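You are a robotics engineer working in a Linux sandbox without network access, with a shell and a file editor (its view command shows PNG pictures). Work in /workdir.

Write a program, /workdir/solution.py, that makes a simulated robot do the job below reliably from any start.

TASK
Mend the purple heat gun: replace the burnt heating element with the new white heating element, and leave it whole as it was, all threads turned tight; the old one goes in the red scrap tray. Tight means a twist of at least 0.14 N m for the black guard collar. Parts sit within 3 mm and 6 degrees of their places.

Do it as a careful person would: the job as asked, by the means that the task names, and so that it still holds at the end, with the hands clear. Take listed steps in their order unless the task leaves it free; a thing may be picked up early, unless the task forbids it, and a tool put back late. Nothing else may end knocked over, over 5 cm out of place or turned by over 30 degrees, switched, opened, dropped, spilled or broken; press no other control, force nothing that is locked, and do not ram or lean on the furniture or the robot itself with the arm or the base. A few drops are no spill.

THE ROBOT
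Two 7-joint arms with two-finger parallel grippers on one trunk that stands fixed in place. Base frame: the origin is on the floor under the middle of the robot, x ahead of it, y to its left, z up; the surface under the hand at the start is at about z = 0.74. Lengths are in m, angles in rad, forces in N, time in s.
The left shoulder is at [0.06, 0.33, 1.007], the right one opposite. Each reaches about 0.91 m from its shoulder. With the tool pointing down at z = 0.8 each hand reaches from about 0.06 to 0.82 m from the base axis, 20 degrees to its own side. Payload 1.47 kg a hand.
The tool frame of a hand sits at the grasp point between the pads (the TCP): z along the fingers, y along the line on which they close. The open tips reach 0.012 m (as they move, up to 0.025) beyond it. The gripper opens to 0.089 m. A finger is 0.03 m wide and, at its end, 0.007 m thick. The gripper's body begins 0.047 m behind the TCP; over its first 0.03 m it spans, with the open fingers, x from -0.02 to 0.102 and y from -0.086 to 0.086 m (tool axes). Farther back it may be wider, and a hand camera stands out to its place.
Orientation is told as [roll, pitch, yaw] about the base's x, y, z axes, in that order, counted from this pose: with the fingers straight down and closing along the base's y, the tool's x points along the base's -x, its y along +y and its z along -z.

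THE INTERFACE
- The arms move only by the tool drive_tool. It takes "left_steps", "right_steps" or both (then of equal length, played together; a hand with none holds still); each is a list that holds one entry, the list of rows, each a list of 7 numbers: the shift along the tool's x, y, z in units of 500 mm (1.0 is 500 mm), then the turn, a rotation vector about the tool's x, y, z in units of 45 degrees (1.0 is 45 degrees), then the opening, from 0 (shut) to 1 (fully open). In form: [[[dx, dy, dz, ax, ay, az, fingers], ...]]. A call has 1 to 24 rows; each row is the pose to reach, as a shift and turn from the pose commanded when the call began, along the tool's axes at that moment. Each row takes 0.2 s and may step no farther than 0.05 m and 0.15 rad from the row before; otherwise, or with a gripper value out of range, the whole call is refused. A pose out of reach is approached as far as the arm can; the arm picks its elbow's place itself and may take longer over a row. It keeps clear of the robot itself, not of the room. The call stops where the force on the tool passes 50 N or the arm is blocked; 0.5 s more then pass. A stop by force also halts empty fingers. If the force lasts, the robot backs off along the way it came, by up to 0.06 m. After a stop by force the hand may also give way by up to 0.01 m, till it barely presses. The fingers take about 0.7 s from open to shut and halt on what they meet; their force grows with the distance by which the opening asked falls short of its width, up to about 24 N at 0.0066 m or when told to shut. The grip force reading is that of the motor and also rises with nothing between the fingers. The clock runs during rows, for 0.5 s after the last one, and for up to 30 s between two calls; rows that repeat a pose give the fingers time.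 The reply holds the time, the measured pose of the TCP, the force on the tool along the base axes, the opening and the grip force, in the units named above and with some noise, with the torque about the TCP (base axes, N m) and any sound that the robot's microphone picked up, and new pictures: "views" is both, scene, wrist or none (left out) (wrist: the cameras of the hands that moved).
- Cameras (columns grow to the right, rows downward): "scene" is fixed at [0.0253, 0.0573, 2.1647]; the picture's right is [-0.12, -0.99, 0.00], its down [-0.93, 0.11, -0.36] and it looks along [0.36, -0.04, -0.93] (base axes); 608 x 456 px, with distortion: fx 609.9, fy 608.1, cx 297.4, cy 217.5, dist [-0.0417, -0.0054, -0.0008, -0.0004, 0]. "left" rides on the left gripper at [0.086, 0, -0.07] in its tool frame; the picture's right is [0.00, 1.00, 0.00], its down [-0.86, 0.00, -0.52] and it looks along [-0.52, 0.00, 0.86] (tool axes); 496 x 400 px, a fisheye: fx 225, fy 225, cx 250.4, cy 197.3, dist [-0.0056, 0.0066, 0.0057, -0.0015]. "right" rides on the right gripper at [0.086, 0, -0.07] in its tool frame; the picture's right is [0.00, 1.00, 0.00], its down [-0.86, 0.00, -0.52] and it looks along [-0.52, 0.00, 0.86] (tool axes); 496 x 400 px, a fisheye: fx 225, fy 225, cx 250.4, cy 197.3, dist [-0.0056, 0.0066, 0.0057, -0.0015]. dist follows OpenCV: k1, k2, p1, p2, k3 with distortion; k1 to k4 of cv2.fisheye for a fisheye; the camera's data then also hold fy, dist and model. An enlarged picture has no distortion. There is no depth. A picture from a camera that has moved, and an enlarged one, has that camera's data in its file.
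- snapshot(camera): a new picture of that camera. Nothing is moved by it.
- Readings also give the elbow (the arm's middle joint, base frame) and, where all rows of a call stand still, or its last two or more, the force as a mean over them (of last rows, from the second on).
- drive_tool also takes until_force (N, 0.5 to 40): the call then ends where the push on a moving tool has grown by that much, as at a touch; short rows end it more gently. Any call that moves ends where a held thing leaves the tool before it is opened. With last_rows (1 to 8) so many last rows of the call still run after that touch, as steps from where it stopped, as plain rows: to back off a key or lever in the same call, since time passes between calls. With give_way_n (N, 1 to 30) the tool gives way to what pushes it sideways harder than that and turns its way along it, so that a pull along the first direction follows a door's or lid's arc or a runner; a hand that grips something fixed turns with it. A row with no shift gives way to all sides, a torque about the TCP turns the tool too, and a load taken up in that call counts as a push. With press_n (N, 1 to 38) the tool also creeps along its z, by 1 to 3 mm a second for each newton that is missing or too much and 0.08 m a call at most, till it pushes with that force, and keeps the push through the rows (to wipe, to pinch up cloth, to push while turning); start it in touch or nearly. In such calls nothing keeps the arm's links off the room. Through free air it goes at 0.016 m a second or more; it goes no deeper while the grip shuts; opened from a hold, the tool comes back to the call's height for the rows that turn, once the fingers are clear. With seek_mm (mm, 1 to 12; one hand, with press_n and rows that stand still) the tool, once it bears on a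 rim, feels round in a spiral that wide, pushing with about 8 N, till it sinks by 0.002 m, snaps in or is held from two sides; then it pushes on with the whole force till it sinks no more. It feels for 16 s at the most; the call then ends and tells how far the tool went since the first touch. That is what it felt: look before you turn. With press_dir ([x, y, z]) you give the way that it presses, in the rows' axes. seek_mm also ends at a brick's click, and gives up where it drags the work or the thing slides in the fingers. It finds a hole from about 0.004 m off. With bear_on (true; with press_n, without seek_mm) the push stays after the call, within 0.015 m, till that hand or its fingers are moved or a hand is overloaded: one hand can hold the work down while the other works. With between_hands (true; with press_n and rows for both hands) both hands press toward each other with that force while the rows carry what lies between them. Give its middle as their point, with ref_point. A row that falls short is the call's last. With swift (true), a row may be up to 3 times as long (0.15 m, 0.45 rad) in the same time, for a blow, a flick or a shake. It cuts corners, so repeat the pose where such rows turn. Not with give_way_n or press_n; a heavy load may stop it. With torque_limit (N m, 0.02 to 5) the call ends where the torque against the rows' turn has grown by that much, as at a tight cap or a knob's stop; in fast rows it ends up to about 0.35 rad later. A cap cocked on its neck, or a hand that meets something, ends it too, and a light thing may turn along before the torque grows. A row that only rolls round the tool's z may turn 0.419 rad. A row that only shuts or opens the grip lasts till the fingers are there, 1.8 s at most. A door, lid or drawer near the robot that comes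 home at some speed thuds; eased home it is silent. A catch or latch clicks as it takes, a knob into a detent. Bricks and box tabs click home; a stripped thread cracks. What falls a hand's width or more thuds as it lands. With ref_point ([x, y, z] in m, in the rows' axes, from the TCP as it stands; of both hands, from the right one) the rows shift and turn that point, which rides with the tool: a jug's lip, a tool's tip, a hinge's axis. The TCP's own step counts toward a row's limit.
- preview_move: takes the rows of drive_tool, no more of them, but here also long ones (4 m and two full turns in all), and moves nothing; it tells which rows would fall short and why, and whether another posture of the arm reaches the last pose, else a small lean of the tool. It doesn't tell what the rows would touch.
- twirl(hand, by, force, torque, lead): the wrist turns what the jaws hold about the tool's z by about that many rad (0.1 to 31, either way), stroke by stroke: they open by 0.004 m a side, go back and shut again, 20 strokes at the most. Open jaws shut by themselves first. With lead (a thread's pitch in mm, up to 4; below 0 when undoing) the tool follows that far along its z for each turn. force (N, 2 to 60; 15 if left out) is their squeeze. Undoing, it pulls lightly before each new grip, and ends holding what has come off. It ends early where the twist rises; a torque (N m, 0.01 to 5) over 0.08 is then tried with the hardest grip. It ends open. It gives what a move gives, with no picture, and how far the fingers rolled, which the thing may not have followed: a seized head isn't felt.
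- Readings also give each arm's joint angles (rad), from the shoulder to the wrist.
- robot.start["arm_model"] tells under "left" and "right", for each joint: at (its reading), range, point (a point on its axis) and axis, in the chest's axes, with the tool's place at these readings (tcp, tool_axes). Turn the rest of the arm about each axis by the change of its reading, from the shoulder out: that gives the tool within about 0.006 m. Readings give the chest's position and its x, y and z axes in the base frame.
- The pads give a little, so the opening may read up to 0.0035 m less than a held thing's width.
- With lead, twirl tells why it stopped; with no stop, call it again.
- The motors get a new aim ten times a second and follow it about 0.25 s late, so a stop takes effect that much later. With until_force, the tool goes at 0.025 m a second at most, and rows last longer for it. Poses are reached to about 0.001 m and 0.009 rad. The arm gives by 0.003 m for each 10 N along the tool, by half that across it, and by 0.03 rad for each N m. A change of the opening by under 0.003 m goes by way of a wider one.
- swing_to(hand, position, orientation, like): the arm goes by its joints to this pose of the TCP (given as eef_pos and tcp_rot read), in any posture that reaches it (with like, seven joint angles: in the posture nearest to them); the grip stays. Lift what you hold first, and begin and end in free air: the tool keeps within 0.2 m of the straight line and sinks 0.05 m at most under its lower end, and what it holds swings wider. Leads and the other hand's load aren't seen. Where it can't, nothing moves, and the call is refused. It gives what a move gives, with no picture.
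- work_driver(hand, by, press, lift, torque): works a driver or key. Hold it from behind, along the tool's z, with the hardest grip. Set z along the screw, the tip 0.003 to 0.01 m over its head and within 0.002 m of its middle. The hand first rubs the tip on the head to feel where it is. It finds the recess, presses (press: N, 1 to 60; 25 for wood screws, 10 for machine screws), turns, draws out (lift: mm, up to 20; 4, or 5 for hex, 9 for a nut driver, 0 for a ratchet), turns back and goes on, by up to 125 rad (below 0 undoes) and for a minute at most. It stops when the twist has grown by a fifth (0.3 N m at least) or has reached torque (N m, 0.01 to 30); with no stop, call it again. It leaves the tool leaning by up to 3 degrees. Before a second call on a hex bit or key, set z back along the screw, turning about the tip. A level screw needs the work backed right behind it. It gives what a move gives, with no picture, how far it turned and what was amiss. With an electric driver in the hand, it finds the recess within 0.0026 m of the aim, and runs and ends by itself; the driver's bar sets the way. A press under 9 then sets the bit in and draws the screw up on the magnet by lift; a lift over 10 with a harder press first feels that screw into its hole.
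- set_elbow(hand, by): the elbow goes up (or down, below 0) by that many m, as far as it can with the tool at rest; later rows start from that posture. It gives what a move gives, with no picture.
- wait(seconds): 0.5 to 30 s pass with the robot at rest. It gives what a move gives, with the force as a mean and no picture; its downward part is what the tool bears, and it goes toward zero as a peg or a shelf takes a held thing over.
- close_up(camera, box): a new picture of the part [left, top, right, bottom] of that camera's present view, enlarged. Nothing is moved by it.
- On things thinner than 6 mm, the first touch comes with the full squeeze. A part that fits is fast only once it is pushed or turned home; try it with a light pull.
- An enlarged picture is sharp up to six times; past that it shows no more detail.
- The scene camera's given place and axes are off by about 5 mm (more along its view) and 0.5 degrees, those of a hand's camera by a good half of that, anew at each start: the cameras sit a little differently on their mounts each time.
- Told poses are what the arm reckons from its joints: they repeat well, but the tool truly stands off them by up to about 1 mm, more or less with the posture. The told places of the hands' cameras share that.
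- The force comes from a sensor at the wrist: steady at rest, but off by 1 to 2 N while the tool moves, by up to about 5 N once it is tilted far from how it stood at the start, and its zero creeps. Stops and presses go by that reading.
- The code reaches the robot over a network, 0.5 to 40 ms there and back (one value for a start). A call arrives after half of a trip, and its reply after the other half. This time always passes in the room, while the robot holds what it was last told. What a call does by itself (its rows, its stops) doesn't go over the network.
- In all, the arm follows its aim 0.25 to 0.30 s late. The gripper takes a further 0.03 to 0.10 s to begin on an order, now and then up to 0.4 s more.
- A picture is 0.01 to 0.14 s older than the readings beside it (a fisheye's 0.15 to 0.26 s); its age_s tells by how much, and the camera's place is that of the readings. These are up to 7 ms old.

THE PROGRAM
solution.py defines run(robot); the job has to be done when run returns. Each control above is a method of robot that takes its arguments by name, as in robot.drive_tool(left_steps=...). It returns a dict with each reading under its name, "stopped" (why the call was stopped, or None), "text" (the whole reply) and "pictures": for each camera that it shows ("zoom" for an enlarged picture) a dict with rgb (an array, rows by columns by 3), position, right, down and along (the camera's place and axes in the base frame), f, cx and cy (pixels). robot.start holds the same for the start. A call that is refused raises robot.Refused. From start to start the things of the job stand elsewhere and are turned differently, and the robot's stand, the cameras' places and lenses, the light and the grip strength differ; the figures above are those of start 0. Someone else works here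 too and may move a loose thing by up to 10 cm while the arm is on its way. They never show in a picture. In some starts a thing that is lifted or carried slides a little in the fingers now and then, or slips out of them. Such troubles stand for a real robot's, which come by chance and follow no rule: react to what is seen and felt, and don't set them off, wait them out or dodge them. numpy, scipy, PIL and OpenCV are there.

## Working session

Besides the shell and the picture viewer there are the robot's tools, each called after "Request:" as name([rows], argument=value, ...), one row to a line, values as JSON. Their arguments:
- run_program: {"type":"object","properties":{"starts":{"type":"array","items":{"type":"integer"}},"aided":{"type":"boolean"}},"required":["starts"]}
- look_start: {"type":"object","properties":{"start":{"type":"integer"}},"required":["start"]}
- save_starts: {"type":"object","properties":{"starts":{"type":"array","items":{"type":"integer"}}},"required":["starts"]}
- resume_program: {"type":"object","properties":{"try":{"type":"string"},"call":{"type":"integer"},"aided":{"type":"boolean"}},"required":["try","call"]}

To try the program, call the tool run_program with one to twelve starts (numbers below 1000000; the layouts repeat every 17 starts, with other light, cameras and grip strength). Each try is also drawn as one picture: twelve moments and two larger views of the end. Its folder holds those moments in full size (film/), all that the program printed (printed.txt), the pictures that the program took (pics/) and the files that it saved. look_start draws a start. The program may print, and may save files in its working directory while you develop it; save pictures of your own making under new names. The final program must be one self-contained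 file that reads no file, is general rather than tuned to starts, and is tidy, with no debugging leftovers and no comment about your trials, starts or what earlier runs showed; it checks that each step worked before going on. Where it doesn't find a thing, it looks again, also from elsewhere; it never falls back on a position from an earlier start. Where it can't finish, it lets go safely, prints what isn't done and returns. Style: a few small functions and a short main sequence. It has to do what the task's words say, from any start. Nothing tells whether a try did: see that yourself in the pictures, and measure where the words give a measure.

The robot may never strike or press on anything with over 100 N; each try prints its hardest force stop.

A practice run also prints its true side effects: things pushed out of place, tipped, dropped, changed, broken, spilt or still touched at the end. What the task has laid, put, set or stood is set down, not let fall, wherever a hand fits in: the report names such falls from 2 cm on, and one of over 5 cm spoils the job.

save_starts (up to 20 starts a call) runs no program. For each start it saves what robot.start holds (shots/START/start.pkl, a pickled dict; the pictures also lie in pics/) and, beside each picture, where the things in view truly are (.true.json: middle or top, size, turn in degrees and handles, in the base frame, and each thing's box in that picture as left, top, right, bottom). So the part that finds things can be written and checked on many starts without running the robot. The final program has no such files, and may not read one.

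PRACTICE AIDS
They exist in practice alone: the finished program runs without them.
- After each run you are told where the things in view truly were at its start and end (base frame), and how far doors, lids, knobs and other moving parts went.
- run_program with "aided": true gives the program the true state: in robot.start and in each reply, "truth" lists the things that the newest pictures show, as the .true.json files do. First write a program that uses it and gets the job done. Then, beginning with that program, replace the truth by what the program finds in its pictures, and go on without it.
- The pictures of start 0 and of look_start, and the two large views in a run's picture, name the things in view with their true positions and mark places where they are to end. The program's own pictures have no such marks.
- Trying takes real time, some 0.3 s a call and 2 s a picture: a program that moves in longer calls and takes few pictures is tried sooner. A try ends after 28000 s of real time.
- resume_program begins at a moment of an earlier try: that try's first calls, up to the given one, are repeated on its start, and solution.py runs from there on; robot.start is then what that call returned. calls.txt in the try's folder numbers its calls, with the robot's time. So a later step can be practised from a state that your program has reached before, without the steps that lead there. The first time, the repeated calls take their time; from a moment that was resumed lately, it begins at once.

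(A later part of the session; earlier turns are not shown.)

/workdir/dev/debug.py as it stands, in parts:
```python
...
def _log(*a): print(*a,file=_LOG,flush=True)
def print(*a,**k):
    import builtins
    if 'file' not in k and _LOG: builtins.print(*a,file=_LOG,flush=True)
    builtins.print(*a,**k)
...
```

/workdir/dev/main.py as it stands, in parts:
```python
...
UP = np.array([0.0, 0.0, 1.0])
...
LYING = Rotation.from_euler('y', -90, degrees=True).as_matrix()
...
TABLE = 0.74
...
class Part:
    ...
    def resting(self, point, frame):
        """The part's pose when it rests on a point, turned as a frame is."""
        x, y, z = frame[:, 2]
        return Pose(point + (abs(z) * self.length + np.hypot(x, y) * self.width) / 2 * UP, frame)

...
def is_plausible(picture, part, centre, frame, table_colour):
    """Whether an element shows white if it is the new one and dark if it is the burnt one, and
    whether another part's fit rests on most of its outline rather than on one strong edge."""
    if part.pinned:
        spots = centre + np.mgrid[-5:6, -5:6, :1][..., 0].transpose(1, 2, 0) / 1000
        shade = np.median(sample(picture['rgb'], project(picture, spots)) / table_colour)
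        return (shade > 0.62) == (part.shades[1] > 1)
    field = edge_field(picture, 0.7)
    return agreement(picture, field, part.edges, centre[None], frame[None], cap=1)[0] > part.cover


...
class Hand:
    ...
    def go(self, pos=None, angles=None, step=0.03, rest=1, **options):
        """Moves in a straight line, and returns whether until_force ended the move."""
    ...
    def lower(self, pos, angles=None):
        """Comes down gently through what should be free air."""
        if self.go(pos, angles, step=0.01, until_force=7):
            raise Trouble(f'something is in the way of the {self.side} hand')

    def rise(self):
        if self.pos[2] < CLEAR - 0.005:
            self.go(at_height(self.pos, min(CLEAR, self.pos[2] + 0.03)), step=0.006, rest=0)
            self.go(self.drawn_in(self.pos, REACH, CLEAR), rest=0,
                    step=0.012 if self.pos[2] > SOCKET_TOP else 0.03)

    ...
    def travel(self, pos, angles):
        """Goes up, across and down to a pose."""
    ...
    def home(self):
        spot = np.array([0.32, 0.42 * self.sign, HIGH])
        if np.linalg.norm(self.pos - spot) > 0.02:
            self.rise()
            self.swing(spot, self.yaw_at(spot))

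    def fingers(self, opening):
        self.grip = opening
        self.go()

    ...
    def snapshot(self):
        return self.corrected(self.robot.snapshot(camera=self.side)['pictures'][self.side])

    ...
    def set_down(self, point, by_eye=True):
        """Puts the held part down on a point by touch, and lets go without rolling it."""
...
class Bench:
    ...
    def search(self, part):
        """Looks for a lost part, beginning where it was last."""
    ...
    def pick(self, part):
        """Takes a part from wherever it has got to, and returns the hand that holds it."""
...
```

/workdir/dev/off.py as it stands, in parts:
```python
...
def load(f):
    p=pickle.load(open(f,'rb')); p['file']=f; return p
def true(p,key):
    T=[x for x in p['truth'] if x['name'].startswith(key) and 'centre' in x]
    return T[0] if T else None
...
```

```bash
cd /workdir; sed -n 620,810p dev/main.py; cat dev/debug.py; cat dev/mk.sh; cat dev/res.sh; cat dev/x_sp.py
```

```text
            self.touch(self.pos[2] - z + 0.004, 3.5)
            if self.pos[2] < z + slack or self.part.pinned and self.latched():
                return True
            if not (self.part.rub and self.rub()):
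                break
        return False

    def insert(self, goal, entry):
        """Lowers the held part by its entry depth to its seat. Where it stays on an edge, it is
        lifted and tried a little aside, and looked at again, as it may have slid."""
        aims = [0.0005 * np.sqrt(k) * heading(2.4 * k) for k in range(22)]
        for count in (1, 7, 22):
            if not self.measure_hold():
                break
            pos, angles = self.pose_for(goal)
            z = pos[2] + entry + 0.003
            for aim in aims[:count]:
                self.settle(at_height(pos + aim, z), angles)
                if self.sink(pos[2]):
                    return
                z = self.pos[2] + 0.003
                self.go(at_height(self.pos, z), rest=0)
            self.go(at_height(self.pos, pos[2] + entry + 0.012), step=0.01)
        raise Trouble(f'the {self.part.name} does not go in')


def rolled(part, pins):
    """How far the fingers roll with an element's pins, which is not at all if those lie level."""
    tilt = slope(pins[2], pins[1])
    return ROLL * np.sign(tilt) * (part.pinned and abs(tilt) > 0.48)


def lose(part, why):
    """Marks a part as to be looked for, and returns the trouble to raise."""
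    part.lost = True
    return Trouble(f'the {part.name} {why}')


# ---------------------------------------------------------------- the bench

class Bench:
    """The two hands and the things on the table: finding, taking and parking them."""

    def __init__(self, robot):
        sounds = []
        self.left, self.right = Hand(robot, 'left', sounds), Hand(robot, 'right', sounds)
        self.hands = self.left, self.right
        element = dict(edges=ELEMENT_EDGES, width=0.026, length=0.061, seat=SOCKET_TOP + 0.0195,
                       hold=0.012, pinned=True, rub=0.001, least=0.62)
        self.parts = self.collar, self.tube, self.old, self.new = (
            Part('collar', COLLAR_EDGES, 0.051, 0.030, SOCKET_TOP, hold=0.003, rub=0.0014,
                 least=0.66, blur=0.35, shades=(0, 0.5)),
            Part('tube', TUBE_EDGES, 0.0325, 0.066, SOCKET_TOP + 0.029, least=1.0, cover=0.63),
            Part('burnt element', shades=(0, 0.5), **element),
            Part('white element', shades=(0.25, 9), **element))
        self.socket = Part('socket', SOCKET_EDGES, 0.029, 0.003, SOCKET_TOP)
        self.gun = self.handle = self.tray = None
        self.fitter = None          # the hand that works over the gun
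        self.clutter = []           # low things round the part that was found last
        self.blocked = []           # spots where a part could not be put down
        self.failed = []            # grips that did not work

    def use(self, hand):
        """Sends the other hand out of the way."""
        (self.left if hand is self.right else self.right).home()
        return hand

    def nearest(self, point):
        return min(self.hands, key=lambda hand: apart(point, hand.shoulder))

    def seated(self, part, above=0.0):
        return Pose(at_height(self.gun, part.seat + above), UPRIGHT)

    def on_gun(self, part):
        return apart(part.pose.centre, self.gun) < 0.03 and part.pose.centre[2] > SOCKET_TOP - 0.01

    def others(self, part):
        return [other.pose.centre for other in self.parts if other is not part and other.pose]

    def along_gun(self):
        return [self.gun + along * self.handle for along in np.arange(0, 0.13, 0.02)]

    def find_colour(self, name, coloured, z):
        for lookout in (None, (0.36, 0.15), (0.45, 0.35), (0.3, 0.3)):
            for hand in self.hands if lookout else ():
                spot = np.array([lookout[0], lookout[1] * hand.sign, HIGH])
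                hand.travel(spot, [0, 0, 0.3 * hand.sign])
            area, middle = max((patch(hand.snapshot(), coloured, z) for hand in self.hands),
                               key=lambda found: found[0])
            if area > 0.003:
                return middle
        raise Trouble(f'the {name} is not to be seen')

    def find_nozzle(self):
        self.gun = body = self.find_colour('heat gun', is_purple, TABLE + 0.07)
        hand = self.use(self.nearest(body))
        for shift in ((-0.09, 0.03), (-0.05, -0.06), (-0.15, 0.1)):
            spot = hand.drawn_in(body + [*shift, 0], 0.56, HIGH)
            hand.travel(spot, [0, 0, hand.yaw_at(spot, 0.4)])
            wide = self.seated(self.tube), [110, 110, 9, 0, 0, 0]
            if hand.see(self.tube, wide, mesh=4, starts=6):
                self.gun = self.tube.pose.centre
                self.handle = heading(bearing(body - self.gun))
                self.fitter = self.nearest(self.gun)
                return
        raise Trouble('the nozzle is not to be seen')

    def calibrate(self, hand):
        """The nozzle stands still: how it seems to move from view to view is the camera's error."""
        rim = at_height(self.gun, self.tube.seat + 0.033)
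        views = [(rim + 0.045 * UP, [0, 0, yaw])
                 for yaw in hand.yaw_at(rim, np.array([3.8, 2.2, 0.6]))
                 if apart(rim, hand.shoulder) < REACH]
        views += [(rim + 0.02 * heading(yaw) + 0.085 * UP, [0, UNDER, yaw])
                  for yaw in hand.yaw_at(rim, np.array([0.3, 0.8, 1.3]))]
        hand.camera_error = np.zeros(6)
        self.use(hand).travel(*views[0])
        terms = [np.diag([0, 0, 0.8] + [0.13] * 3 + [0.08] * 3)]
        values = [terms[0][:, 2] * rim[2]]
        for view in views:
            hand.go(*view, rest=2)
            if hand.see(self.tube, (self.seated(self.tube), [20, 20, 15, 0, 0, 0])):
                seen = self.tube.pose.centre + 0.033 * UP
                ray = seen - hand.pos - hand.frame @ hand.mount['position']
                terms.append(np.hstack([UPRIGHT, -hand.frame, np.cross(UPRIGHT, ray) @ hand.frame]))
                values.append(seen)
        if len(values) < 4:
            raise Trouble('the nozzle does not show from close by')
        solved = np.linalg.lstsq(np.vstack(terms), np.concatenate(values), rcond=None)[0]
        self.gun, hand.camera_error = solved[:3], solved[3:]

    def over_gun(self, z=CLEAR):
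        hand = self.use(self.fitter)
        hand.travel(at_height(self.gun, z), [0, 0, hand.yaw_at(self.gun)])
        return hand

    def sight(self, part):
        """Checks from above that a part is seated on the gun, and takes the gun's place from it.
        Seen so steeply, an element's rings make it seem a little too near."""
        hand = self.over_gun(CLEAR - 0.035)
        seen = hand.see(part, (self.seated(part), [8, 8, 0 if part.pinned else 8, 0, 0, 0]))
        if not seen or abs(part.pose.centre[2] - part.seat) > 0.0025:
            raise lose(part, 'is not in its seat')
        self.gun = part.pose.centre + 0.0005 * part.pinned * hand.frame[:, 0]
        return hand

    def fell_back(self, part):
        """Looks whether a part that got lost high up has come to rest on the gun, even askew."""
        if part.pose.centre[2] < SOCKET_TOP - 0.01 or part.pinned and self.on_gun(self.tube):
            return False
        hand = self.over_gun()
        if part.pinned:
            return (not hand.see(self.socket, (self.seated(self.socket), [6, 6, 3, 0, 0, 20]))
                    and hand.see(part, (self.seated(part), [8, 8, 0, 0, 0, 0])))
        colour = background(hand.close_up(at_height(self.gun, TABLE), 0.155))
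        return hand.see(part, (self.seated(part, 0.032), [12, 12, 36, 38, 38, 0]),
                        table_colour=colour, mesh=4, starts=6)

    def search(self, part):
        """Looks for a lost part, beginning where it was last."""
        part.lost = True
        if part.pose and self.fell_back(part):
            return
        last = part.pose.centre if part.pose else self.gun + [-0.12, 0.1, 0]
        tiles = [np.array([self.gun[0] + x, y, 0]) for x in (-0.16, 0.06)
                 for y in (-0.36, -0.12, 0.12, 0.36)]
        tiles.sort(key=lambda tile: apart(tile, last) + 0.2 * (tile[1] * last[1] < 0))
        for turned in (0.6, 2.6):
            for tile in [last] + tiles:
                hand = self.use(self.nearest(tile))
                spot = hand.drawn_in(tile, 0.61, CLEAR + 0.013)
                hand.travel(spot, [0, 0, hand.yaw_at(spot, turned)])
                if self.spy(hand, part, tile):
                    return
        raise Trouble(f'the {part.name} is not to be seen')

    def spy(self, hand, part, tile):
        """Picks the likeliest places from a wide picture, and looks closely at each."""
        ways = (0, -1) if part.pinned else (1, 0, -1)
        picture = hand.close_up(at_height(tile, TABLE), 0.155)
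        colour = background(picture)
        guesses = [part.on_table(tile, 135, way) for way in ways]
        picture, tried = masked(picture, part, colour), []
        for score, pose in best_fits(picture, part, guesses, mesh=5, starts=8):
            taken = tried + self.others(part) + self.along_gun()
            fresh = all(apart(pose.centre, spot) > 0.028 for spot in taken)
            if score > 0.27 and fresh and len(tried) < 3:
                tried.append(pose.centre)
                guesses = [part.on_table(pose.centre, 25, way) for way in ways]
                if hand.see(part, *guesses, table_colour=colour, starts=6):
                    self.clutter = low_things(hand.picture, colour)


# ======== debug
import pickle as _pk, time as _time, traceback as _tb, sys as _sys
import warnings; warnings.simplefilter('ignore')
np.set_printoptions(suppress=True, precision=3, linewidth=170)
_N=[0]; _LAST={}; _CALLS=[0]; _RESUME=None; _LOG=open('log.txt','w') if _sys.argv[0]!='-c' else None
def _log(*a): print(*a,file=_LOG,flush=True)
def print(*a,**k):
    import builtins
    if 'file' not in k and _LOG: builtins.print(*a,file=_LOG,flush=True)
    builtins.print(*a,**k)
_KEY={'collar':'black guard','tube':'steel','burnt element':'burnt','white element':'white'}
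def _who():
    return '<'.join(f.name for f in _tb.extract_stack()[::-1][2:] if f.filename==__file__ and not f.name.startswith(('_','<')) and f.name not in ('run','go','note','attempt','see'))[:52]
_note=Hand.note
def _n(s,r):
    s.reply=r
    odd=[l.split('; the commanded')[0][:150] for l in r['text'].split('\n') if not l.startswith(('left_','right_','chest','time_s','right joints','left joints','taken')) and 'as much as was asked' not in l and 'pictures' not in l]
    if odd: _log('   >>',r['time_s'],s.side,odd,_who())
    return _note(s,r)
Hand.note=_n
class _R:
    def __init__(s,r): s._r=r
    def __getattr__(s,k):
        a=getattr(s._r,k)
        if k in ('start','Refused'): return a
        def f(**kw):
            _CALLS[0]+=1
            if _CALLS[0]>620: print('CAP'); raise SystemExit
            r=a(**kw)
            if k in ('snapshot','close_up'): _LAST['truth']=r.get('truth'); _LAST['hand']=_LAST.get(kw['camera'])
            return r
        return f
_run=run
def run(robot): _run(_R(robot))
_plan=plan
def plan(b):
    steps=_plan(b); first=0; _LAST['bench']=b
    parts=[*b.parts,b.socket]
    if _RESUME:
        first,st=_pk.loads(bytes.fromhex(_RESUME)); _CALLS[0]+=st['calls']
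        for k,v in st['bench'].items(): setattr(b,k,None if v is None else np.array(v))
        for p,v in zip(parts,st['poses']): p.pose=v and Pose(np.array(v[0]),np.array(v[1]))
        for h,v in zip(b.hands,st['cal']): h.camera_error=np.array(v)
        b.fitter=getattr(b,st['fitter'])
        if first>5: b.left.sounds.append('snap')
    def wrapped(i,name,f):
        def _g():
            if i not in _LAST and i:
                _LAST[i]=1
                st=dict(calls=_CALLS[0],fitter=b.fitter.side,bench={k:getattr(b,k).tolist() for k in ('gun','tray','handle')},poses=[p.pose and (p.pose[0].tolist(),p.pose[1].tolist()) for p in parts],cal=[h.camera_error.tolist() for h in b.hands])
                _pk.dump(st,open('state%d.pk'%i,'wb'))
            _LAST['step']=i
            _log('== step',i,name,'call',_CALLS[0],'t',max(h.reply['time_s'] for h in b.hands)); return f()
        return _g
    return [(n,wrapped(i,n,f)) for i,(n,f) in enumerate(steps) if i>=first]
_hi=Hand.__init__
def _h(s,robot,side,snd): _LAST[side]=s; _hi(s,robot,side,snd)
Hand.__init__=_h
_best=best_fits
def best_fits(picture,part,guesses,**kw):
    t=_time.process_time(); out=_best(picture,part,guesses,**kw); h=_LAST['hand']; _N[0]+=1; score,pose=out[0]; guess=guesses[0][0]
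    T=[x for x in _LAST.get('truth') or [] if x['name'].startswith(_KEY.get(part.name,'?')) and 'centre' in x]
    err='err %s tilt %s yaw %s'%(((pose.centre-T[0]['centre'])*1000).round(1),T[0]['tilt'],T[0]['yaw']) if T else ''
    d=Rotation.from_matrix(guess.frame.T@pose.frame).as_euler('XYZ',degrees=True).round(1)
    _log('%03d t%.0f %s %s %.2f %s d%s %s %s | %.0fs %s'%(_N[0],h.reply['time_s'],h.side[0],part.name[:6],score,pose.centre.round(4).tolist(),((pose.centre-guess.centre)*1000).round(1),d,err,_time.process_time()-t,_who()))
    _pk.dump(dict(picture,tag=part.name,side=h.side,pos=h.pos,truth=_LAST.get('truth') or [],guesses=[(tuple(g),s) for g,s in guesses],kw=kw,out=[(s,tuple(p)) for s,p in out],edges=part.edges,who=_who()),open('%03d_%s.pkl'%(_N[0],part.name.split()[0]),'wb'))
    return out
_patch=patch
def patch(picture,coloured,z):
    a,m=_patch(picture,coloured,z); _log('   patch',coloured.__name__,round(a,4),m); return a,m
_touch=Hand.touch
def _t(s,depth,force=2.5):
    o=_touch(s,depth,force); _log('   touch',o,s.side[0],s.pos.round(4).tolist(),'open',s.opening,_who()); return o
Hand.touch=_t
_travel=Hand.travel
def _s(s,pos,angles):
    t=s.reply['time_s']; j=s.joints.copy()
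    try: _travel(s,pos,angles)
    finally: _log('   travel',s.side[0],pos.round(3),np.round(angles,2),'%.0fs'%(s.reply['time_s']-t),s.joints.round(1),_who())
Hand.travel=_s
_pf=Hand.pose_for
def _p(s,goal):
    p,a=_pf(s,goal); _log('   aim',p.round(4).tolist(),a.round(3)); return p,a
Hand.pose_for=_p
_init=Trouble.__init__
def _i(s,*a): _init(s,*a); print('TROUBLE',a,_who(),'call',_CALLS[0])
Trouble.__init__=_i
_cal=Bench.calibrate
def _c(s,h): _cal(s,h); _log('   cal',h.side,s.gun.round(4),(h.camera_error[:3]*1000).round(1),np.degrees(h.camera_error[3:]).round(2))
Bench.calibrate=_c
_gr=Hand.grasp
def _g2(s,part,pos):
    try: _gr(s,part,pos)
    finally: _log('   grasp',s.side[0],part.name,pos.round(4).tolist(),s.angles.round(2),'open',s.opening,'load',s.load,'room %.4f'%_LAST['bench'].room(part,pos,s.angles),'clutter',len(_LAST['bench'].clutter))
Hand.grasp=_g2
#!/bin/bash
cd /workdir; cat dev/main.py dev/debug.py $@ > solution.py; python -c "import solution"
#!/bin/bash
# res.sh RUN STEP [extra]
cd /workdir
python - <<P > /tmp/res.py
import pickle,sys
st=pickle.load(open('runs/$1/state$2.pk','rb')); print('_RESUME=%r'%pickle.dumps(($2,st),protocol=2).hex()); print('resume',"$1",'call',st['calls'],file=sys.stderr)
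P
dev/mk.sh /tmp/res.py $3

def _insert(self, goal, entry):
    r=self.robot; side=self.side
    self.measure_hold(); pos,angles=self.pose_for(goal)
    self.settle(pos+(entry+0.003)*UP,angles); tube=self.part.name=='tube'
    h=0.0037 if tube else 0.0585
    if tube: self.touch(self.pos[2]-pos[2]-0.007,3.5)
    def spiral(mid,variant,angles):
        z0=self.pos[2]; s=np.arange(1,61)*0.0003; rad=np.sqrt(s*0.00045/np.pi); ang=2*np.pi*rad/0.00045
        pts=[mid+a*heading(b) for a,b in zip(rad,ang)]; trace=[]
        for k in range(0,60,6):
            down=(-UP@self.frame@TOOL_AXES).tolist()
            if variant=='B': rows=[self.row(at_height(p,z0-0.0009),angles) for p in pts[k:k+6]]; o={}
            else: rows=[self.row(at_height(p,self.pos[2]),angles) for p in pts[k:k+6]]; o=dict(press_n=variant,press_dir=down)
            w=r.drive_tool(**{side+'_steps':[rows]},**o); st=self.note(w)
            trace.append('%.1f,%.1f,%.1f F%s'%(*((self.pos-at_height(mid,z0))*1000),w[side+'_contact_force']))
            if self.pos[2]<z0-(0.0007 if variant=='B' else 0.0015): break
        _log('      ',' | '.join(trace)); return k//6+1
    for variant in (2,3,'B'):
        for o in ([(0.8,0),(-0.8,0),(0,0.8),(0,-0.8),(0.6,0.6)] if tube else [(1.3,0),(-1.5,0),(0,1.4),(0,-1.5)]):
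            mid=pos+np.array([*o,0])/1000; self.settle(mid+(h+0.003)*UP,angles); t=self.reply['time_s']
            self.go(self.pos-0.007*UP,step=0.002,rest=0,until_force=3.5); z=self.pos[2]-pos[2]; n=0
            if z>h-0.0015: n=spiral(mid,variant,angles); self.go(self.pos-0.005*UP,step=0.002,rest=0,until_force=3.5)
            _log('Q',self.part.name,variant,o,'calls',n,((self.pos-pos)*1000).round(1),'IN' if self.pos[2]-pos[2]<h-0.002 else 'OUT',self.sounds[-2:],'%.0fs'%(self.reply['time_s']-t))
            if not tube and self.pos[2]<pos[2]+0.056 and variant==2 and o[0]:
                self.go(at_height(self.pos,pos[2]-0.003),step=0.002,rest=0,until_force=3.5); z=self.pos[2]-pos[2]; n=0
                if z>0.002: n=spiral(self.pos.copy(),variant,angles); self.go(self.pos-0.007*UP,step=0.002,rest=0,until_force=3.5)
                _log('Q2',z,n,((self.pos-pos)*1000).round(1))
            self.go(at_height(self.pos,pos[2]+h+0.003),step=0.004,rest=0)
        self.measure_hold(); pos,angles=self.pose_for(goal)
    self.go(self.pos+0.01*UP)
    if not tube: raise SystemExit
    _ins(self,goal,entry); self.sounds.append('snap')
_ins=Hand.insert; Hand.insert=_insert
```

```bash
cd /workdir; python - <<'P'
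import json,glob
for s in (0,14,150):
    for f in sorted(glob.glob(f'shots/{s}/pics/*scene*.true.json')):
        d=json.load(open(f)); 
        for x in (d if isinstance(d,list) else d.get('things',d)): print(s,x)
P
ls shots | head -40; ls runs | tail -15
```

```text
0 {'name': 'steel nozzle tube', 'centre': [0.595, -0.08, 0.899], 'size': [0.041, 0.041, 0.066], 'yaw': -90.0, 'tilt': 0, 'foot_top_z': [0.866, 0.932], 'box': [323, 169, 338, 191]}
0 {'name': 'white heating element', 'centre': [0.503, -0.054, 0.753], 'size': [0.026, 0.026, 0.061], 'yaw': -177.0, 'tilt': 90, 'foot_top_z': [0.74, 0.766], 'box': [308, 236, 334, 249]}
0 {'name': 'black guard collar', 'centre': [0.595, -0.08, 0.87], 'size': [0.054, 0.054, 0.03], 'yaw': -90.0, 'tilt': 0, 'foot_top_z': [0.855, 0.885], 'box': [317, 177, 341, 200]}
0 {'name': 'burnt heating element', 'centre': [0.595, -0.08, 0.89], 'size': [0.026, 0.026, 0.061], 'yaw': -90.0, 'tilt': 0, 'foot_top_z': [0.859, 0.92], 'box': [324, 173, 336, 182]}
0 {'name': 'red scrap tray', 'top': [0.585, -0.375, 0.744], 'size': [0.14, 0.11], 'yaw': -90.0}
0 {'name': 'purple heat gun', 'centre': [0.595, -0.137, 0.81], 'size': [0.175, 0.062, 0.12], 'yaw': -90.0, 'tilt': 0, 'foot_top_z': [0.75, 0.87], 'box': [314, 177, 390, 215]}
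0 {'name': 'spares block', 'centre': [0.585, 0.13, 0.749], 'size': [0.07, 0.07, 0.018], 'yaw': -90.0, 'tilt': 0, 'foot_top_z': [0.74, 0.758]}
0 {'name': 'red scrap tray', 'centre': [0.585, -0.375, 0.757], 'size': [0.15, 0.12, 0.035], 'yaw': -90.0, 'tilt': 0, 'foot_top_z': [0.74, 0.775], 'box': [410, 170, 471, 224]}
14 {'name': 'steel nozzle tube', 'centre': [0.595, 0.12, 0.899], 'size': [0.041, 0.041, 0.066], 'yaw': -90.0, 'tilt': 0, 'foot_top_z': [0.866, 0.932], 'box': [300, 156, 315, 179]}
14 {'name': 'white heating element', 'centre': [0.423, 0.183, 0.753], 'size': [0.026, 0.026, 0.061], 'yaw': -102.0, 'tilt': 90, 'foot_top_z': [0.74, 0.766], 'box': [269, 246, 284, 271]}
14 {'name': 'black guard collar', 'centre': [0.595, 0.12, 0.87], 'size': [0.054, 0.054, 0.03], 'yaw': -90.0, 'tilt': 0, 'foot_top_z': [0.855, 0.885], 'box': [296, 166, 318, 188]}
14 {'name': 'burnt heating element', 'centre': [0.595, 0.12, 0.89], 'size': [0.026, 0.026, 0.061], 'yaw': -90.0, 'tilt': 0, 'foot_top_z': [0.859, 0.92], 'box': [302, 160, 313, 168]}
14 {'name': 'red scrap tray', 'top': [0.585, -0.175, 0.744], 'size': [0.14, 0.11], 'yaw': -90.0}
14 {'name': 'purple heat gun', 'centre': [0.595, 0.063, 0.81], 'size': [0.175, 0.062, 0.12], 'yaw': -90.0, 'tilt': 0, 'foot_top_z': [0.75, 0.87], 'box': [294, 174, 366, 205]}
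14 {'name': 'spares block', 'centre': [0.585, 0.33, 0.749], 'size': [0.07, 0.07, 0.018], 'yaw': -90.0, 'tilt': 0, 'foot_top_z': [0.74, 0.758], 'box': [208, 197, 231, 211]}
14 {'name': 'red scrap tray', 'centre': [0.585, -0.175, 0.757], 'size': [0.15, 0.12, 0.035], 'yaw': -90.0, 'tilt': 0, 'foot_top_z': [0.74, 0.775], 'box': [392, 220, 451, 229]}
0
1
10
11
12
13
14
15
16
2
3
4
5
6
7
8
9
042_start147
042_start148
042_start149
043_start150
043_start151
043_start152
043_start153
043_start154
043_start155
043_start156
043_start157
043_start158
043_start159
043_start160
043_start161
```

```bash
cd /workdir; sed -i 's/return (shade > 0.62) == /return (shade > 0.56) == /' dev/main.py; grep -n "shade >" dev/main.py
cat > dev/x_stage.py <<'P'

def _truth(b,key):
    r=b.left.robot.snapshot(camera='scene'); 
    return [(x['name'],x['centre'],x['yaw']) for x in r.get('truth') or [] if 'centre' in x and x['name'].startswith(key)]
def _stage(b,wall):
    """wall: x of the element's centre when it touches, y"""
    new=b.new
    if new.pose is None or new.lost: b.search(new)
    hand=b.pick(new)
    hand.set_down(np.array([wall[0]-0.032,wall[1],TABLE]))
    hand.rise(); hand.fingers(0.02)
    p=np.array([wall[0]-0.075,wall[1],TABLE+0.028])
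    hand.travel(p+0.05*UP,[0,0,0]); hand.lower(p)
    hand.go(np.array([wall[0]-0.0282,wall[1],TABLE+0.028]),step=0.0015,rest=3)
    hand.go(p,step=0.002)
    hand.rise(); hand.home()
    _log('STAGED',_truth(b,'white'),_truth(b,'red'))
    new.lost=True; new.pose=new.resting(np.array([wall[0],wall[1],TABLE]),LYING); b.failed.clear()
_plan2=plan
def plan(b):
    s=_plan2(b); out=[s[0]]
    def st(k):
        def f():
            T=[x for x in _truth(b,'red')][0][1]; G=b.gun
            _stage(b,[(T[0]-0.073,T[1]+0.02),(T[0]-0.073,T[1]+0.065)][k]); _CALLS[0]=100
        return f
    def after():
        _log('AFTER',_truth(b,'white'),_truth(b,'red'),_CALLS[0]-100)
    def forced():
        b.new.balked=True
    out+=[('stage',st(0)),s[1],('a',after),('stage',st(1)),('f',forced),s[1],('a',after)]
    return out
P
dev/mk.sh dev/x_stage.py; python - <<'P'
import json,glob
for s in range(17):
    for f in sorted(glob.glob(f'/workdir/shots/{s}/pics/*scene*.true.json')):
        d=json.load(open(f)); L=(d if isinstance(d,list) else d.get('things',d))
        print(s,[(x['name'][:5],x['centre'][:2],x['yaw']) for x in L if 'centre' in x and x['name'][:3] in('red','ste','whi','spa')])
P
```

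```text
278:        return (shade > 0.56) == (part.shades[1] > 1)
0 [('steel', [0.595, -0.08], -90.0), ('white', [0.503, -0.054], -177.0), ('spare', [0.585, 0.13], -90.0), ('red s', [0.585, -0.375], -90.0)]
1 [('steel', [0.545, 0.02], -90.0), ('white', [0.429, -0.053], -174.0), ('spare', [0.535, 0.23], -90.0)]
2 [('steel', [0.545, 0.07], -90.0), ('white', [0.359, 0.208], 89.0), ('red s', [0.535, -0.225], -90.0), ('spare', [0.535, 0.28], -90.0)]
3 [('steel', [0.645, 0.07], -90.0), ('white', [0.53, 0.375], 3.0), ('spare', [0.635, 0.28], -90.0)]
4 [('steel', [0.495, -0.08], -90.0), ('white', [0.387, -0.164], -82.0), ('red s', [0.485, -0.375], -90.0), ('spare', [0.485, 0.13], -90.0)]
5 [('steel', [0.545, -0.03], -90.0), ('white', [0.438, -0.104], 20.0), ('red s', [0.535, -0.325], -90.0), ('spare', [0.535, 0.18], -90.0)]
6 [('steel', [0.545, -0.03], -90.0), ('white', [0.552, 0.113], 106.0), ('red s', [0.535, -0.325], -90.0), ('spare', [0.535, 0.18], -90.0)]
7 [('steel', [0.595, -0.03], -90.0), ('white', [0.671, 0.193], 47.0), ('spare', [0.585, 0.18], -90.0)]
8 [('steel', [0.595, 0.02], -90.0), ('white', [0.449, 0.008], 141.0), ('red s', [0.585, -0.275], -90.0), ('spare', [0.585, 0.23], -90.0)]
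9 [('steel', [0.495, 0.07], -90.0), ('white', [0.517, 0.187], -107.0), ('red s', [0.485, -0.225], -90.0), ('spare', [0.485, 0.28], -90.0)]
10 [('steel', [0.595, 0.07], -90.0), ('white', [0.392, 0.207], -27.0), ('spare', [0.585, 0.28], -90.0)]
11 [('steel', [0.595, -0.08], -90.0), ('white', [0.727, -0.121], -52.0), ('spare', [0.585, 0.13], -90.0)]
12 [('steel', [0.545, -0.03], -90.0), ('white', [0.537, 0.281], -28.0), ('spare', [0.535, 0.18], -90.0), ('red s', [0.535, -0.325], -90.0)]
13 [('steel', [0.545, -0.03], -90.0), ('white', [0.605, 0.202], -14.0), ('spare', [0.535, 0.18], -90.0)]
14 [('steel', [0.595, 0.12], -90.0), ('white', [0.423, 0.183], -102.0), ('spare', [0.585, 0.33], -90.0), ('red s', [0.585, -0.175], -90.0)]
15 [('steel', [0.545, 0.02], -90.0), ('white', [0.423, 0.24], -55.0), ('spare', [0.516, 0.239], -61.0)]
16 [('steel', [0.645, -0.03], -90.0), ('white', [0.592, 0.27], -44.0), ('red s', [0.635, -0.325], -90.0)]
```

```bash
cd /workdir; sed -i "s/T=\[x for x in _truth(b,'red')\]\[0\]\[1\]; G=b.gun/T=b.gun+[-0.01,-0.295,0]/" dev/x_stage.py; dev/mk.sh dev/x_stage.py
```

```text
(no output)
```

Request:
run_program(starts=[14,2], aided=true)

```text
start 14: the program ran to its end; ended at 443 s after 193 calls; force stops 0; side effects: none; picture: runs/044_start14/film.png
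truly, at the start (base frame, m): steel nozzle tube middle [0.595, 0.12, 0.899], turned -90.0 degrees; white heating element middle [0.423, 0.183, 0.753], turned -102.0 degrees; black guard collar middle [0.595, 0.12, 0.87], turned -90.0 degrees; burnt heating element middle [0.595, 0.12, 0.89], turned -90.0 degrees; red scrap tray top [0.585, -0.175, 0.744], turned -90.0 degrees; purple heat gun middle [0.595, 0.063, 0.81], turned -90.0 degrees; spares block middle [0.585, 0.33, 0.749], turned -90.0 degrees; red scrap tray middle [0.585, -0.175, 0.757], turned -90.0 degrees
truly, at the end (base frame, m): steel nozzle tube middle [0.595, 0.12, 0.899], turned -90.0 degrees; white heating element middle [0.425, -0.12, 0.753], turned 0.0 degrees; black guard collar middle [0.595, 0.12, 0.87], turned -90.0 degrees; burnt heating element middle [0.595, 0.12, 0.89], turned -90.0 degrees; red scrap tray top [0.584, -0.127, 0.744], turned -91.0 degrees; spares block middle [0.585, 0.33, 0.749], turned -90.0 degrees

start 2: the program ran to its end; ended at 496 s after 221 calls; force stops 0; side effects: none; picture: runs/044_start2/film.png
truly, at the start (base frame, m): steel nozzle tube middle [0.545, 0.07, 0.899], turned -90.0 degrees; white heating element middle [0.359, 0.208, 0.753], turned 89.0 degrees; black guard collar middle [0.545, 0.07, 0.87], turned -90.0 degrees; burnt heating element middle [0.545, 0.07, 0.89], turned -90.0 degrees; red scrap tray top [0.535, -0.225, 0.744], turned -90.0 degrees; purple heat gun middle [0.545, 0.013, 0.81], turned -90.0 degrees; red scrap tray middle [0.535, -0.225, 0.757], turned -90.0 degrees; spares block middle [0.535, 0.28, 0.749], turned -90.0 degrees
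truly, at the end (base frame, m): steel nozzle tube middle [0.545, 0.07, 0.899], turned -90.0 degrees; white heating element middle [0.377, -0.12, 0.753], turned 0.0 degrees; black guard collar middle [0.545, 0.07, 0.87], turned -90.0 degrees; burnt heating element middle [0.545, 0.07, 0.89], turned -90.0 degrees; red scrap tray top [0.534, -0.225, 0.744], turned -90.0 degrees; spares block middle [0.535, 0.28, 0.749], turned -90.0 degrees
TROUBLE ('something is in the way of the right hand',) lower<grasp<close_in<pick<lay_out call 109
Trouble: something is in the way of the right hand
```

```bash
cd /workdir; for s in 14 2; do echo ---- $s; sed -n '/step 1/,$p' runs/044_start$s/log.txt | cut -c1-230; done
```

```text
---- 14
== step 1 lay out the white element call 103 t 174.2
   travel r [ 0.507 -0.148  0.822] [ 0.28  0.   -1.6 ] 12s [ 0.1  0.2  0.2  2.4 -0.4  0.3 -0.8] close_in<pick<lay_out
018 t195 r white  1.04 [0.5107, -0.1565, 0.7535] d[-0.3  0.1 -1.5] [90.2  0.1 12.5] err [-0.3 -0.5  0.5] tilt 90 yaw 0.0 | 4s confirm<close_in<pick<lay_out
   grasp r white element [0.506, -0.1485, 0.7716] [ 0.28 -0.   -1.57] open 0.0279 load -2.8 room -0.0111 clutter 1862
   travel r [ 0.427 -0.112  0.839] [ 0.   -0.   -1.57] 14s [ 0.2  0.1  0.4  2.4 -0.   0.7 -1. ] set_down<put_aside<lay_out
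019 t224 r white  0.90 [0.4247, -0.1213, 0.8172] d[-0.  -1.5 13.5] [ 0.2 -0.4  0. ] err [-0.3 -1.3 -0.8] tilt 90 yaw 0.0 | 3s measure_hold<set_down<put_aside<lay_out
020 t224 r white  1.04 [0.4249, -0.1201, 0.8185] d[0.2 1.2 1.3] [ 0.3 -0.5 14.8] err [-0.1 -0.1  0.5] tilt 90 yaw 0.0 | 1s measure_hold<set_down<put_aside<lay_out
   touch True r [0.428, -0.1117, 0.7785] open 0.0279 set_down<put_aside<lay_out
AFTER [('white heating element', [0.425, -0.121, 0.753], 0.0)] [('red scrap tray', [0.498, -0.138, 0.757], -90.0)] 29
   travel r [ 0.426 -0.146  0.818] [ 0.    0.96 -1.57] 11s [ 0.2  0.2 -0.1  2.5  1.3  1.  -2.6] close_in<pick<f
021 t256 r white  1.18 [0.4243, -0.1219, 0.753] d[-2.1 -1.8 -2. ] [90.3 -0.2 20.8] err [-0.7 -0.9 -0. ] tilt 90 yaw 0.0 | 4s confirm<close_in<pick<f
   grasp r white element [0.4244, -0.1478, 0.768] [ 0.    0.96 -1.56] open 0.0283 load -4.9 room 0.0200 clutter 1862
   travel r [ 0.481 -0.137  0.836] [ 0.    0.96 -1.57] 13s [ 0.2  0.3 -0.1  2.3  1.3  1.  -2.5] set_down<f
022 t284 r white  0.85 [0.4797, -0.1098, 0.8176] d[-0.6  0.7 13.8] [  -0.7    1.5 -159.3] err [-0.3 -0.8 -0.4] tilt 90 yaw 0.0 | 3s measure_hold<set_down<f
023 t284 r white  1.09 [0.4797, -0.1101, 0.8179] d[ 0.1 -0.3  0.2] [ 0.2  0.7 -9.6] err [-0.3 -1.1 -0.1] tilt 90 yaw 0.0 | 1s measure_hold<set_down<f
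   touch True r [0.483, -0.1371, 0.7706] open 0.0279 set_down<f
   travel r [ 0.437 -0.111  0.818] [0 0 0] 12s [ 0.4  0.1  0.1  2.4 -0.   0.6 -2.6] f
STAGED [('white heating element', [0.512, -0.109, 0.753], -1.0)] []
   travel r [ 0.512 -0.111  1.025] [ 0.    0.   -0.15] 4s [ 0.2  0.1  0.2  1.8 -0.   1.3 -2.5] search<recover
024 t344 r white  0.59 [0.5115, -0.1091, 0.7511] d[-0.2  1.5 -3.9] [88.9  2.   0. ] err [-0.5 -0.1 -1.9] tilt 90 yaw -1.0 | 4s spy<search<recover
025 t344 r white  1.07 [0.5113, -0.1084, 0.7521] d[-0.1  0.7 -2.9] [87.9  1.5  0. ] err [-0.7  0.6 -0.9] tilt 90 yaw -1.0 | 3s spy<search<recover
== step 1 lay out the white element call 103 t 343.9
   travel r [ 0.502 -0.108  0.816] [ 0.    0.   -0.04] 9s [ 0.2  0.3  0.2  2.1 -0.1  0.7 -2.6] pull_clear<pick<lay_out
   travel r [ 0.511 -0.108  1.025] [ 0.    0.   -0.14] 5s [ 0.2  0.1  0.3  1.8 -0.   1.3 -2.5] search<pull_clear<pick<lay_out
026 t376 r white  0.86 [0.4701, -0.1065, 0.7544] d[-41.3   1.9  -0.6] [88.3  1.5  0. ] err [-0.9  0.5  1.4] tilt 90 yaw -2.0 | 4s spy<search<pull_clear<pick<lay_out
027 t376 r white  1.46 [0.4706, -0.1065, 0.7537] d[ 0.5 -0.  -1.3] [88.1  1.5  0. ] err [-0.4  0.5  0.7] tilt 90 yaw -2.0 | 3s spy<search<pull_clear<pick<lay_out
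   travel r [ 0.47  -0.118  0.821] [ 0.   0.  -1.6] 12s [ 0.2  0.2  0.3  2.3 -0.1  0.7 -1. ] close_in<pick<lay_out
028 t397 r white  1.24 [0.4708, -0.1072, 0.7532] d[ 0.2 -0.7 -1.8] [88.5 -0.  11.2] err [-0.2 -0.2  0.2] tilt 90 yaw -2.0 | 4s confirm<close_in<pick<lay_out
   grasp r white element [0.4704, -0.1192, 0.7702] [ 0.01  0.   -1.6 ] open 0.0252 load -0.2 room 0.0200 clutter 234
   travel r [ 0.425 -0.132  0.835] [-0.    0.   -1.57] 14s [ 0.2  0.   0.3  2.4 -0.   0.7 -1.1] set_down<put_aside<lay_out
029 t421 r white  0.88 [0.4239, -0.1201, 0.8185] d[-0.4 -0.1 14. ] [   0.1    0.2 -169.2] err [-0.1 -0.1  0.5] tilt 90 yaw 0.0 | 2s measure_hold<set_down<put_aside<lay_out
030 t421 r white  0.92 [0.4238, -0.1197, 0.8193] d[-0.   0.4  0.8] [ 0.2  0.1 -1.3] err [-0.2  0.3  1.3] tilt 90 yaw 0.0 | 1s measure_hold<set_down<put_aside<lay_out
   touch True r [0.4254, -0.1323, 0.7701] open 0.0252 set_down<put_aside<lay_out
AFTER [('white heating element', [0.425, -0.12, 0.753], 0.0)] [('red scrap tray', [0.584, -0.127, 0.757], -91.0)] 40
---- 2
== step 1 lay out the white element call 103 t 178.8
   travel r [ 0.454 -0.195  0.822] [ 0.28  0.   -1.59] 12s [-0.2 -0.   0.5  2.6 -0.3  0.3 -0.9] close_in<pick<lay_out
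021 t200 r white  1.11 [0.4593, -0.2041, 0.7518] d[ 0.6 -1.2 -3.2] [90.4 -0.2 12.4] err [-2.7 -0.1 -1.2] tilt 90 yaw 0.0 | 4s confirm<close_in<pick<lay_out
TROUBLE ('something is in the way of the right hand',) lower<grasp<close_in<pick<lay_out call 109
   grasp r white element [0.4545, -0.1962, 0.7716] [ 0.28  0.   -1.56] open 0.0363 load 0.1 room -0.0126 clutter 1996
Trouble: something is in the way of the right hand
   travel r [ 0.459 -0.204  1.025] [ 0.    0.   -0.29] 3s [ 0.2 -0.2  0.1  2.1  0.   1.3 -2.6] search<recover
022 t214 r white  0.55 [0.4568, -0.2035, 0.7511] d[-2.5  0.6 -3.9] [89.5  0.6  0. ] err [-4.2  1.5 -1.9] tilt 90 yaw 1.0 | 4s spy<search<recover
023 t214 r white  1.01 [0.4571, -0.2034, 0.7516] d[ 0.3  0.  -3.4] [89.1  0.9  0. ] err [-3.9  1.6 -1.4] tilt 90 yaw 1.0 | 3s spy<search<recover
== step 1 lay out the white element call 115 t 213.8
   travel r [ 0.448 -0.203  0.816] [ 0.    0.   -0.02] 10s [ 0.2  0.1  0.1  2.5 -0.   0.6 -2.8] pull_clear<pick<lay_out
   travel r [ 0.457 -0.203  1.025] [ 0.    0.   -0.29] 5s [ 0.2 -0.2  0.1  2.1  0.   1.3 -2.6] search<pull_clear<pick<lay_out
024 t246 r white  0.83 [0.4133, -0.2008, 0.7536] d[-43.7   2.7  -1.4] [89.8  4.9 -0. ] err [-3.7  1.2  0.6] tilt 90 yaw 0.0 | 5s spy<search<pull_clear<pick<lay_out
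025 t246 r white  1.19 [0.4134, -0.2003, 0.752] d[ 0.1  0.5 -3. ] [89.8  2.5 -0. ] err [-3.6  1.7 -1. ] tilt 90 yaw 0.0 | 3s spy<search<pull_clear<pick<lay_out
   travel r [ 0.409 -0.212  0.822] [ 0.28  0.   -1.57] 11s [-0.2 -0.2  0.6  2.8 -0.   0.2 -1.2] close_in<pick<lay_out
026 t267 r white  1.05 [0.415, -0.2016, 0.7526] d[ 1.6 -1.3 -2.4] [90.3  0.  23.8] err [-2.   0.4 -0.4] tilt 90 yaw 0.0 | 3s confirm<close_in<pick<lay_out
   grasp r white element [0.4104, -0.2136, 0.7716] [ 0.28 -0.01 -1.57] open 0.0257 load 0.1 room 0.0200 clutter 287
   travel r [ 0.376 -0.132  0.837] [-0.   -0.01 -1.57] 13s [-0.1 -0.1  0.7  2.6  0.1  0.7 -1.1] set_down<put_aside<lay_out
027 t290 r white  0.76 [0.3738, -0.1198, 0.8181] d[-1.2  0.  14. ] [   0.5    0.8 -172.3] err [-2.2  0.2  0.1] tilt 90 yaw 0.0 | 2s measure_hold<set_down<put_aside<lay_out
028 t290 r white  0.86 [0.374, -0.1194, 0.8186] d[0.2 0.3 0.5] [ 0.5 -0.2  6. ] err [-2.   0.6  0.6] tilt 90 yaw 0.0 | 1s measure_hold<set_down<put_aside<lay_out
   touch True r [0.3769, -0.1323, 0.7725] open 0.0257 set_down<put_aside<lay_out
AFTER [('white heating element', [0.376, -0.12, 0.753], 0.0)] [('red scrap tray', [0.534, -0.225, 0.757], -90.0)] 53
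   travel r [ 0.375 -0.146  0.818] [ 0.    0.96 -1.57] 11s [ 0.1  0.1 -0.   2.7  1.4  1.  -2.6] close_in<pick<f
029 t320 r white  1.43 [0.3745, -0.1203, 0.7537] d[-0.7 -0.  -1.3] [89.2 -0.2 13.2] err [-1.5 -0.3  0.7] tilt 90 yaw 0.0 | 4s confirm<close_in<pick<f
   grasp r white element [0.3741, -0.1462, 0.768] [-0.    0.96 -1.59] open 0.0257 load -0.0 room 0.0200 clutter 287
   travel r [ 0.429 -0.185  0.833] [ 0.    0.95 -1.57] 13s [ 0.   0.1 -0.1  2.5  1.2  1.1 -2.6] set_down<f
030 t343 r white  0.89 [0.427, -0.1589, 0.8173] d[-2.1  0.7 13. ] [   1.1    1.5 -166.7] err [-2.   0.1  0.3] tilt 90 yaw -1.0 | 3s measure_hold<set_down<f
031 t343 r white  0.99 [0.4269, -0.1591, 0.8174] d[-0.1 -0.2  0.1] [0.2 0.5 0.6] err [-2.1 -0.1 -0.6] tilt 90 yaw -1.0 | 1s measure_hold<set_down<f
   touch True r [0.4315, -0.1853, 0.7698] open 0.0257 set_down<f
   travel r [ 0.387 -0.16   0.818] [0 0 0] 12s [ 0.3 -0.1  0.2  2.6  0.   0.6 -2.7] f
STAGED [('white heating element', [0.461, -0.158, 0.753], 0.0)] []
   travel r [ 0.462 -0.16   1.025] [ 0.   0.  -0.2] 2s [ 0.2 -0.1  0.2  2.   0.   1.3 -2.6] search<recover
032 t401 r white  0.56 [0.4572, -0.169, 0.7514] d[-4.5 -9.5 -3.6] [-90.5  -3.9   0. ] err [ -3.8 -11.   -1.6] tilt 90 yaw 0.0 | 4s spy<search<recover
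033 t401 r white  1.13 [0.4574, -0.1566, 0.753] d[ 0.2 12.4 -2. ] [89.7  0.1  0. ] err [-3.6  1.4 -0. ] tilt 90 yaw 0.0 | 4s spy<search<recover
== step 1 lay out the white element call 103 t 400.8
   travel r [ 0.448 -0.157  0.816] [ 0.  0. -0.] 10s [ 0.2  0.1  0.2  2.4 -0.   0.6 -2.7] pull_clear<pick<lay_out
   travel r [ 0.457 -0.157  1.025] [ 0.    0.   -0.19] 5s [ 0.2 -0.2  0.2  2.   0.   1.3 -2.6] search<pull_clear<pick<lay_out
034 t433 r white  0.91 [0.4168, -0.1541, 0.7527] d[-40.6   2.5  -2.3] [89.9  4.1  0. ] err [-3.2  0.9 -0.3] tilt 90 yaw 1.0 | 5s spy<search<pull_clear<pick<lay_out
035 t433 r white  1.36 [0.4167, -0.1536, 0.753] d[-0.1  0.4 -2. ] [90.4  1.6  0. ] err [-3.3  1.4  0. ] tilt 90 yaw 1.0 | 3s spy<search<pull_clear<pick<lay_out
   travel r [ 0.417 -0.166  0.82 ] [ 0.    0.   -1.56] 12s [ 0.1  0.   0.3  2.5 -0.   0.6 -1.1] close_in<pick<lay_out
036 t454 r white  1.02 [0.4182, -0.1544, 0.7527] d[ 1.5 -0.8 -2.3] [90.5 -0.3 12. ] err [-1.8  0.6 -0.3] tilt 90 yaw 1.0 | 3s confirm<close_in<pick<lay_out
   grasp r white element [0.4183, -0.1664, 0.7696] [-0.   -0.   -1.56] open 0.0257 load 0.2 room 0.0196 clutter 134
   travel r [ 0.375 -0.132  0.835] [-0.   -0.01 -1.57] 13s [ 0.1 -0.1  0.5  2.6  0.1  0.7 -1.1] set_down<put_aside<lay_out
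037 t474 r white  0.70 [0.3728, -0.1193, 0.8181] d[-2.  -0.5 13.9] [   0.5    0.6 -167.9] err [-2.2 -0.3  0.1] tilt 90 yaw 0.0 | 2s measure_hold<set_down<put_aside<lay_out
038 t474 r white  0.82 [0.3726, -0.1191, 0.8184] d[-0.2  0.2  0.2] [ 0.4 -0.   0.6] err [-1.4 -0.1  0.4] tilt 90 yaw 0.0 | 1s measure_hold<set_down<put_aside<lay_out
   touch True r [0.3769, -0.1316, 0.7697] open 0.0254 set_down<put_aside<lay_out
AFTER [('white heating element', [0.377, -0.12, 0.753], 0.0)] [('red scrap tray', [0.534, -0.225, 0.757], -90.0)] 39
```

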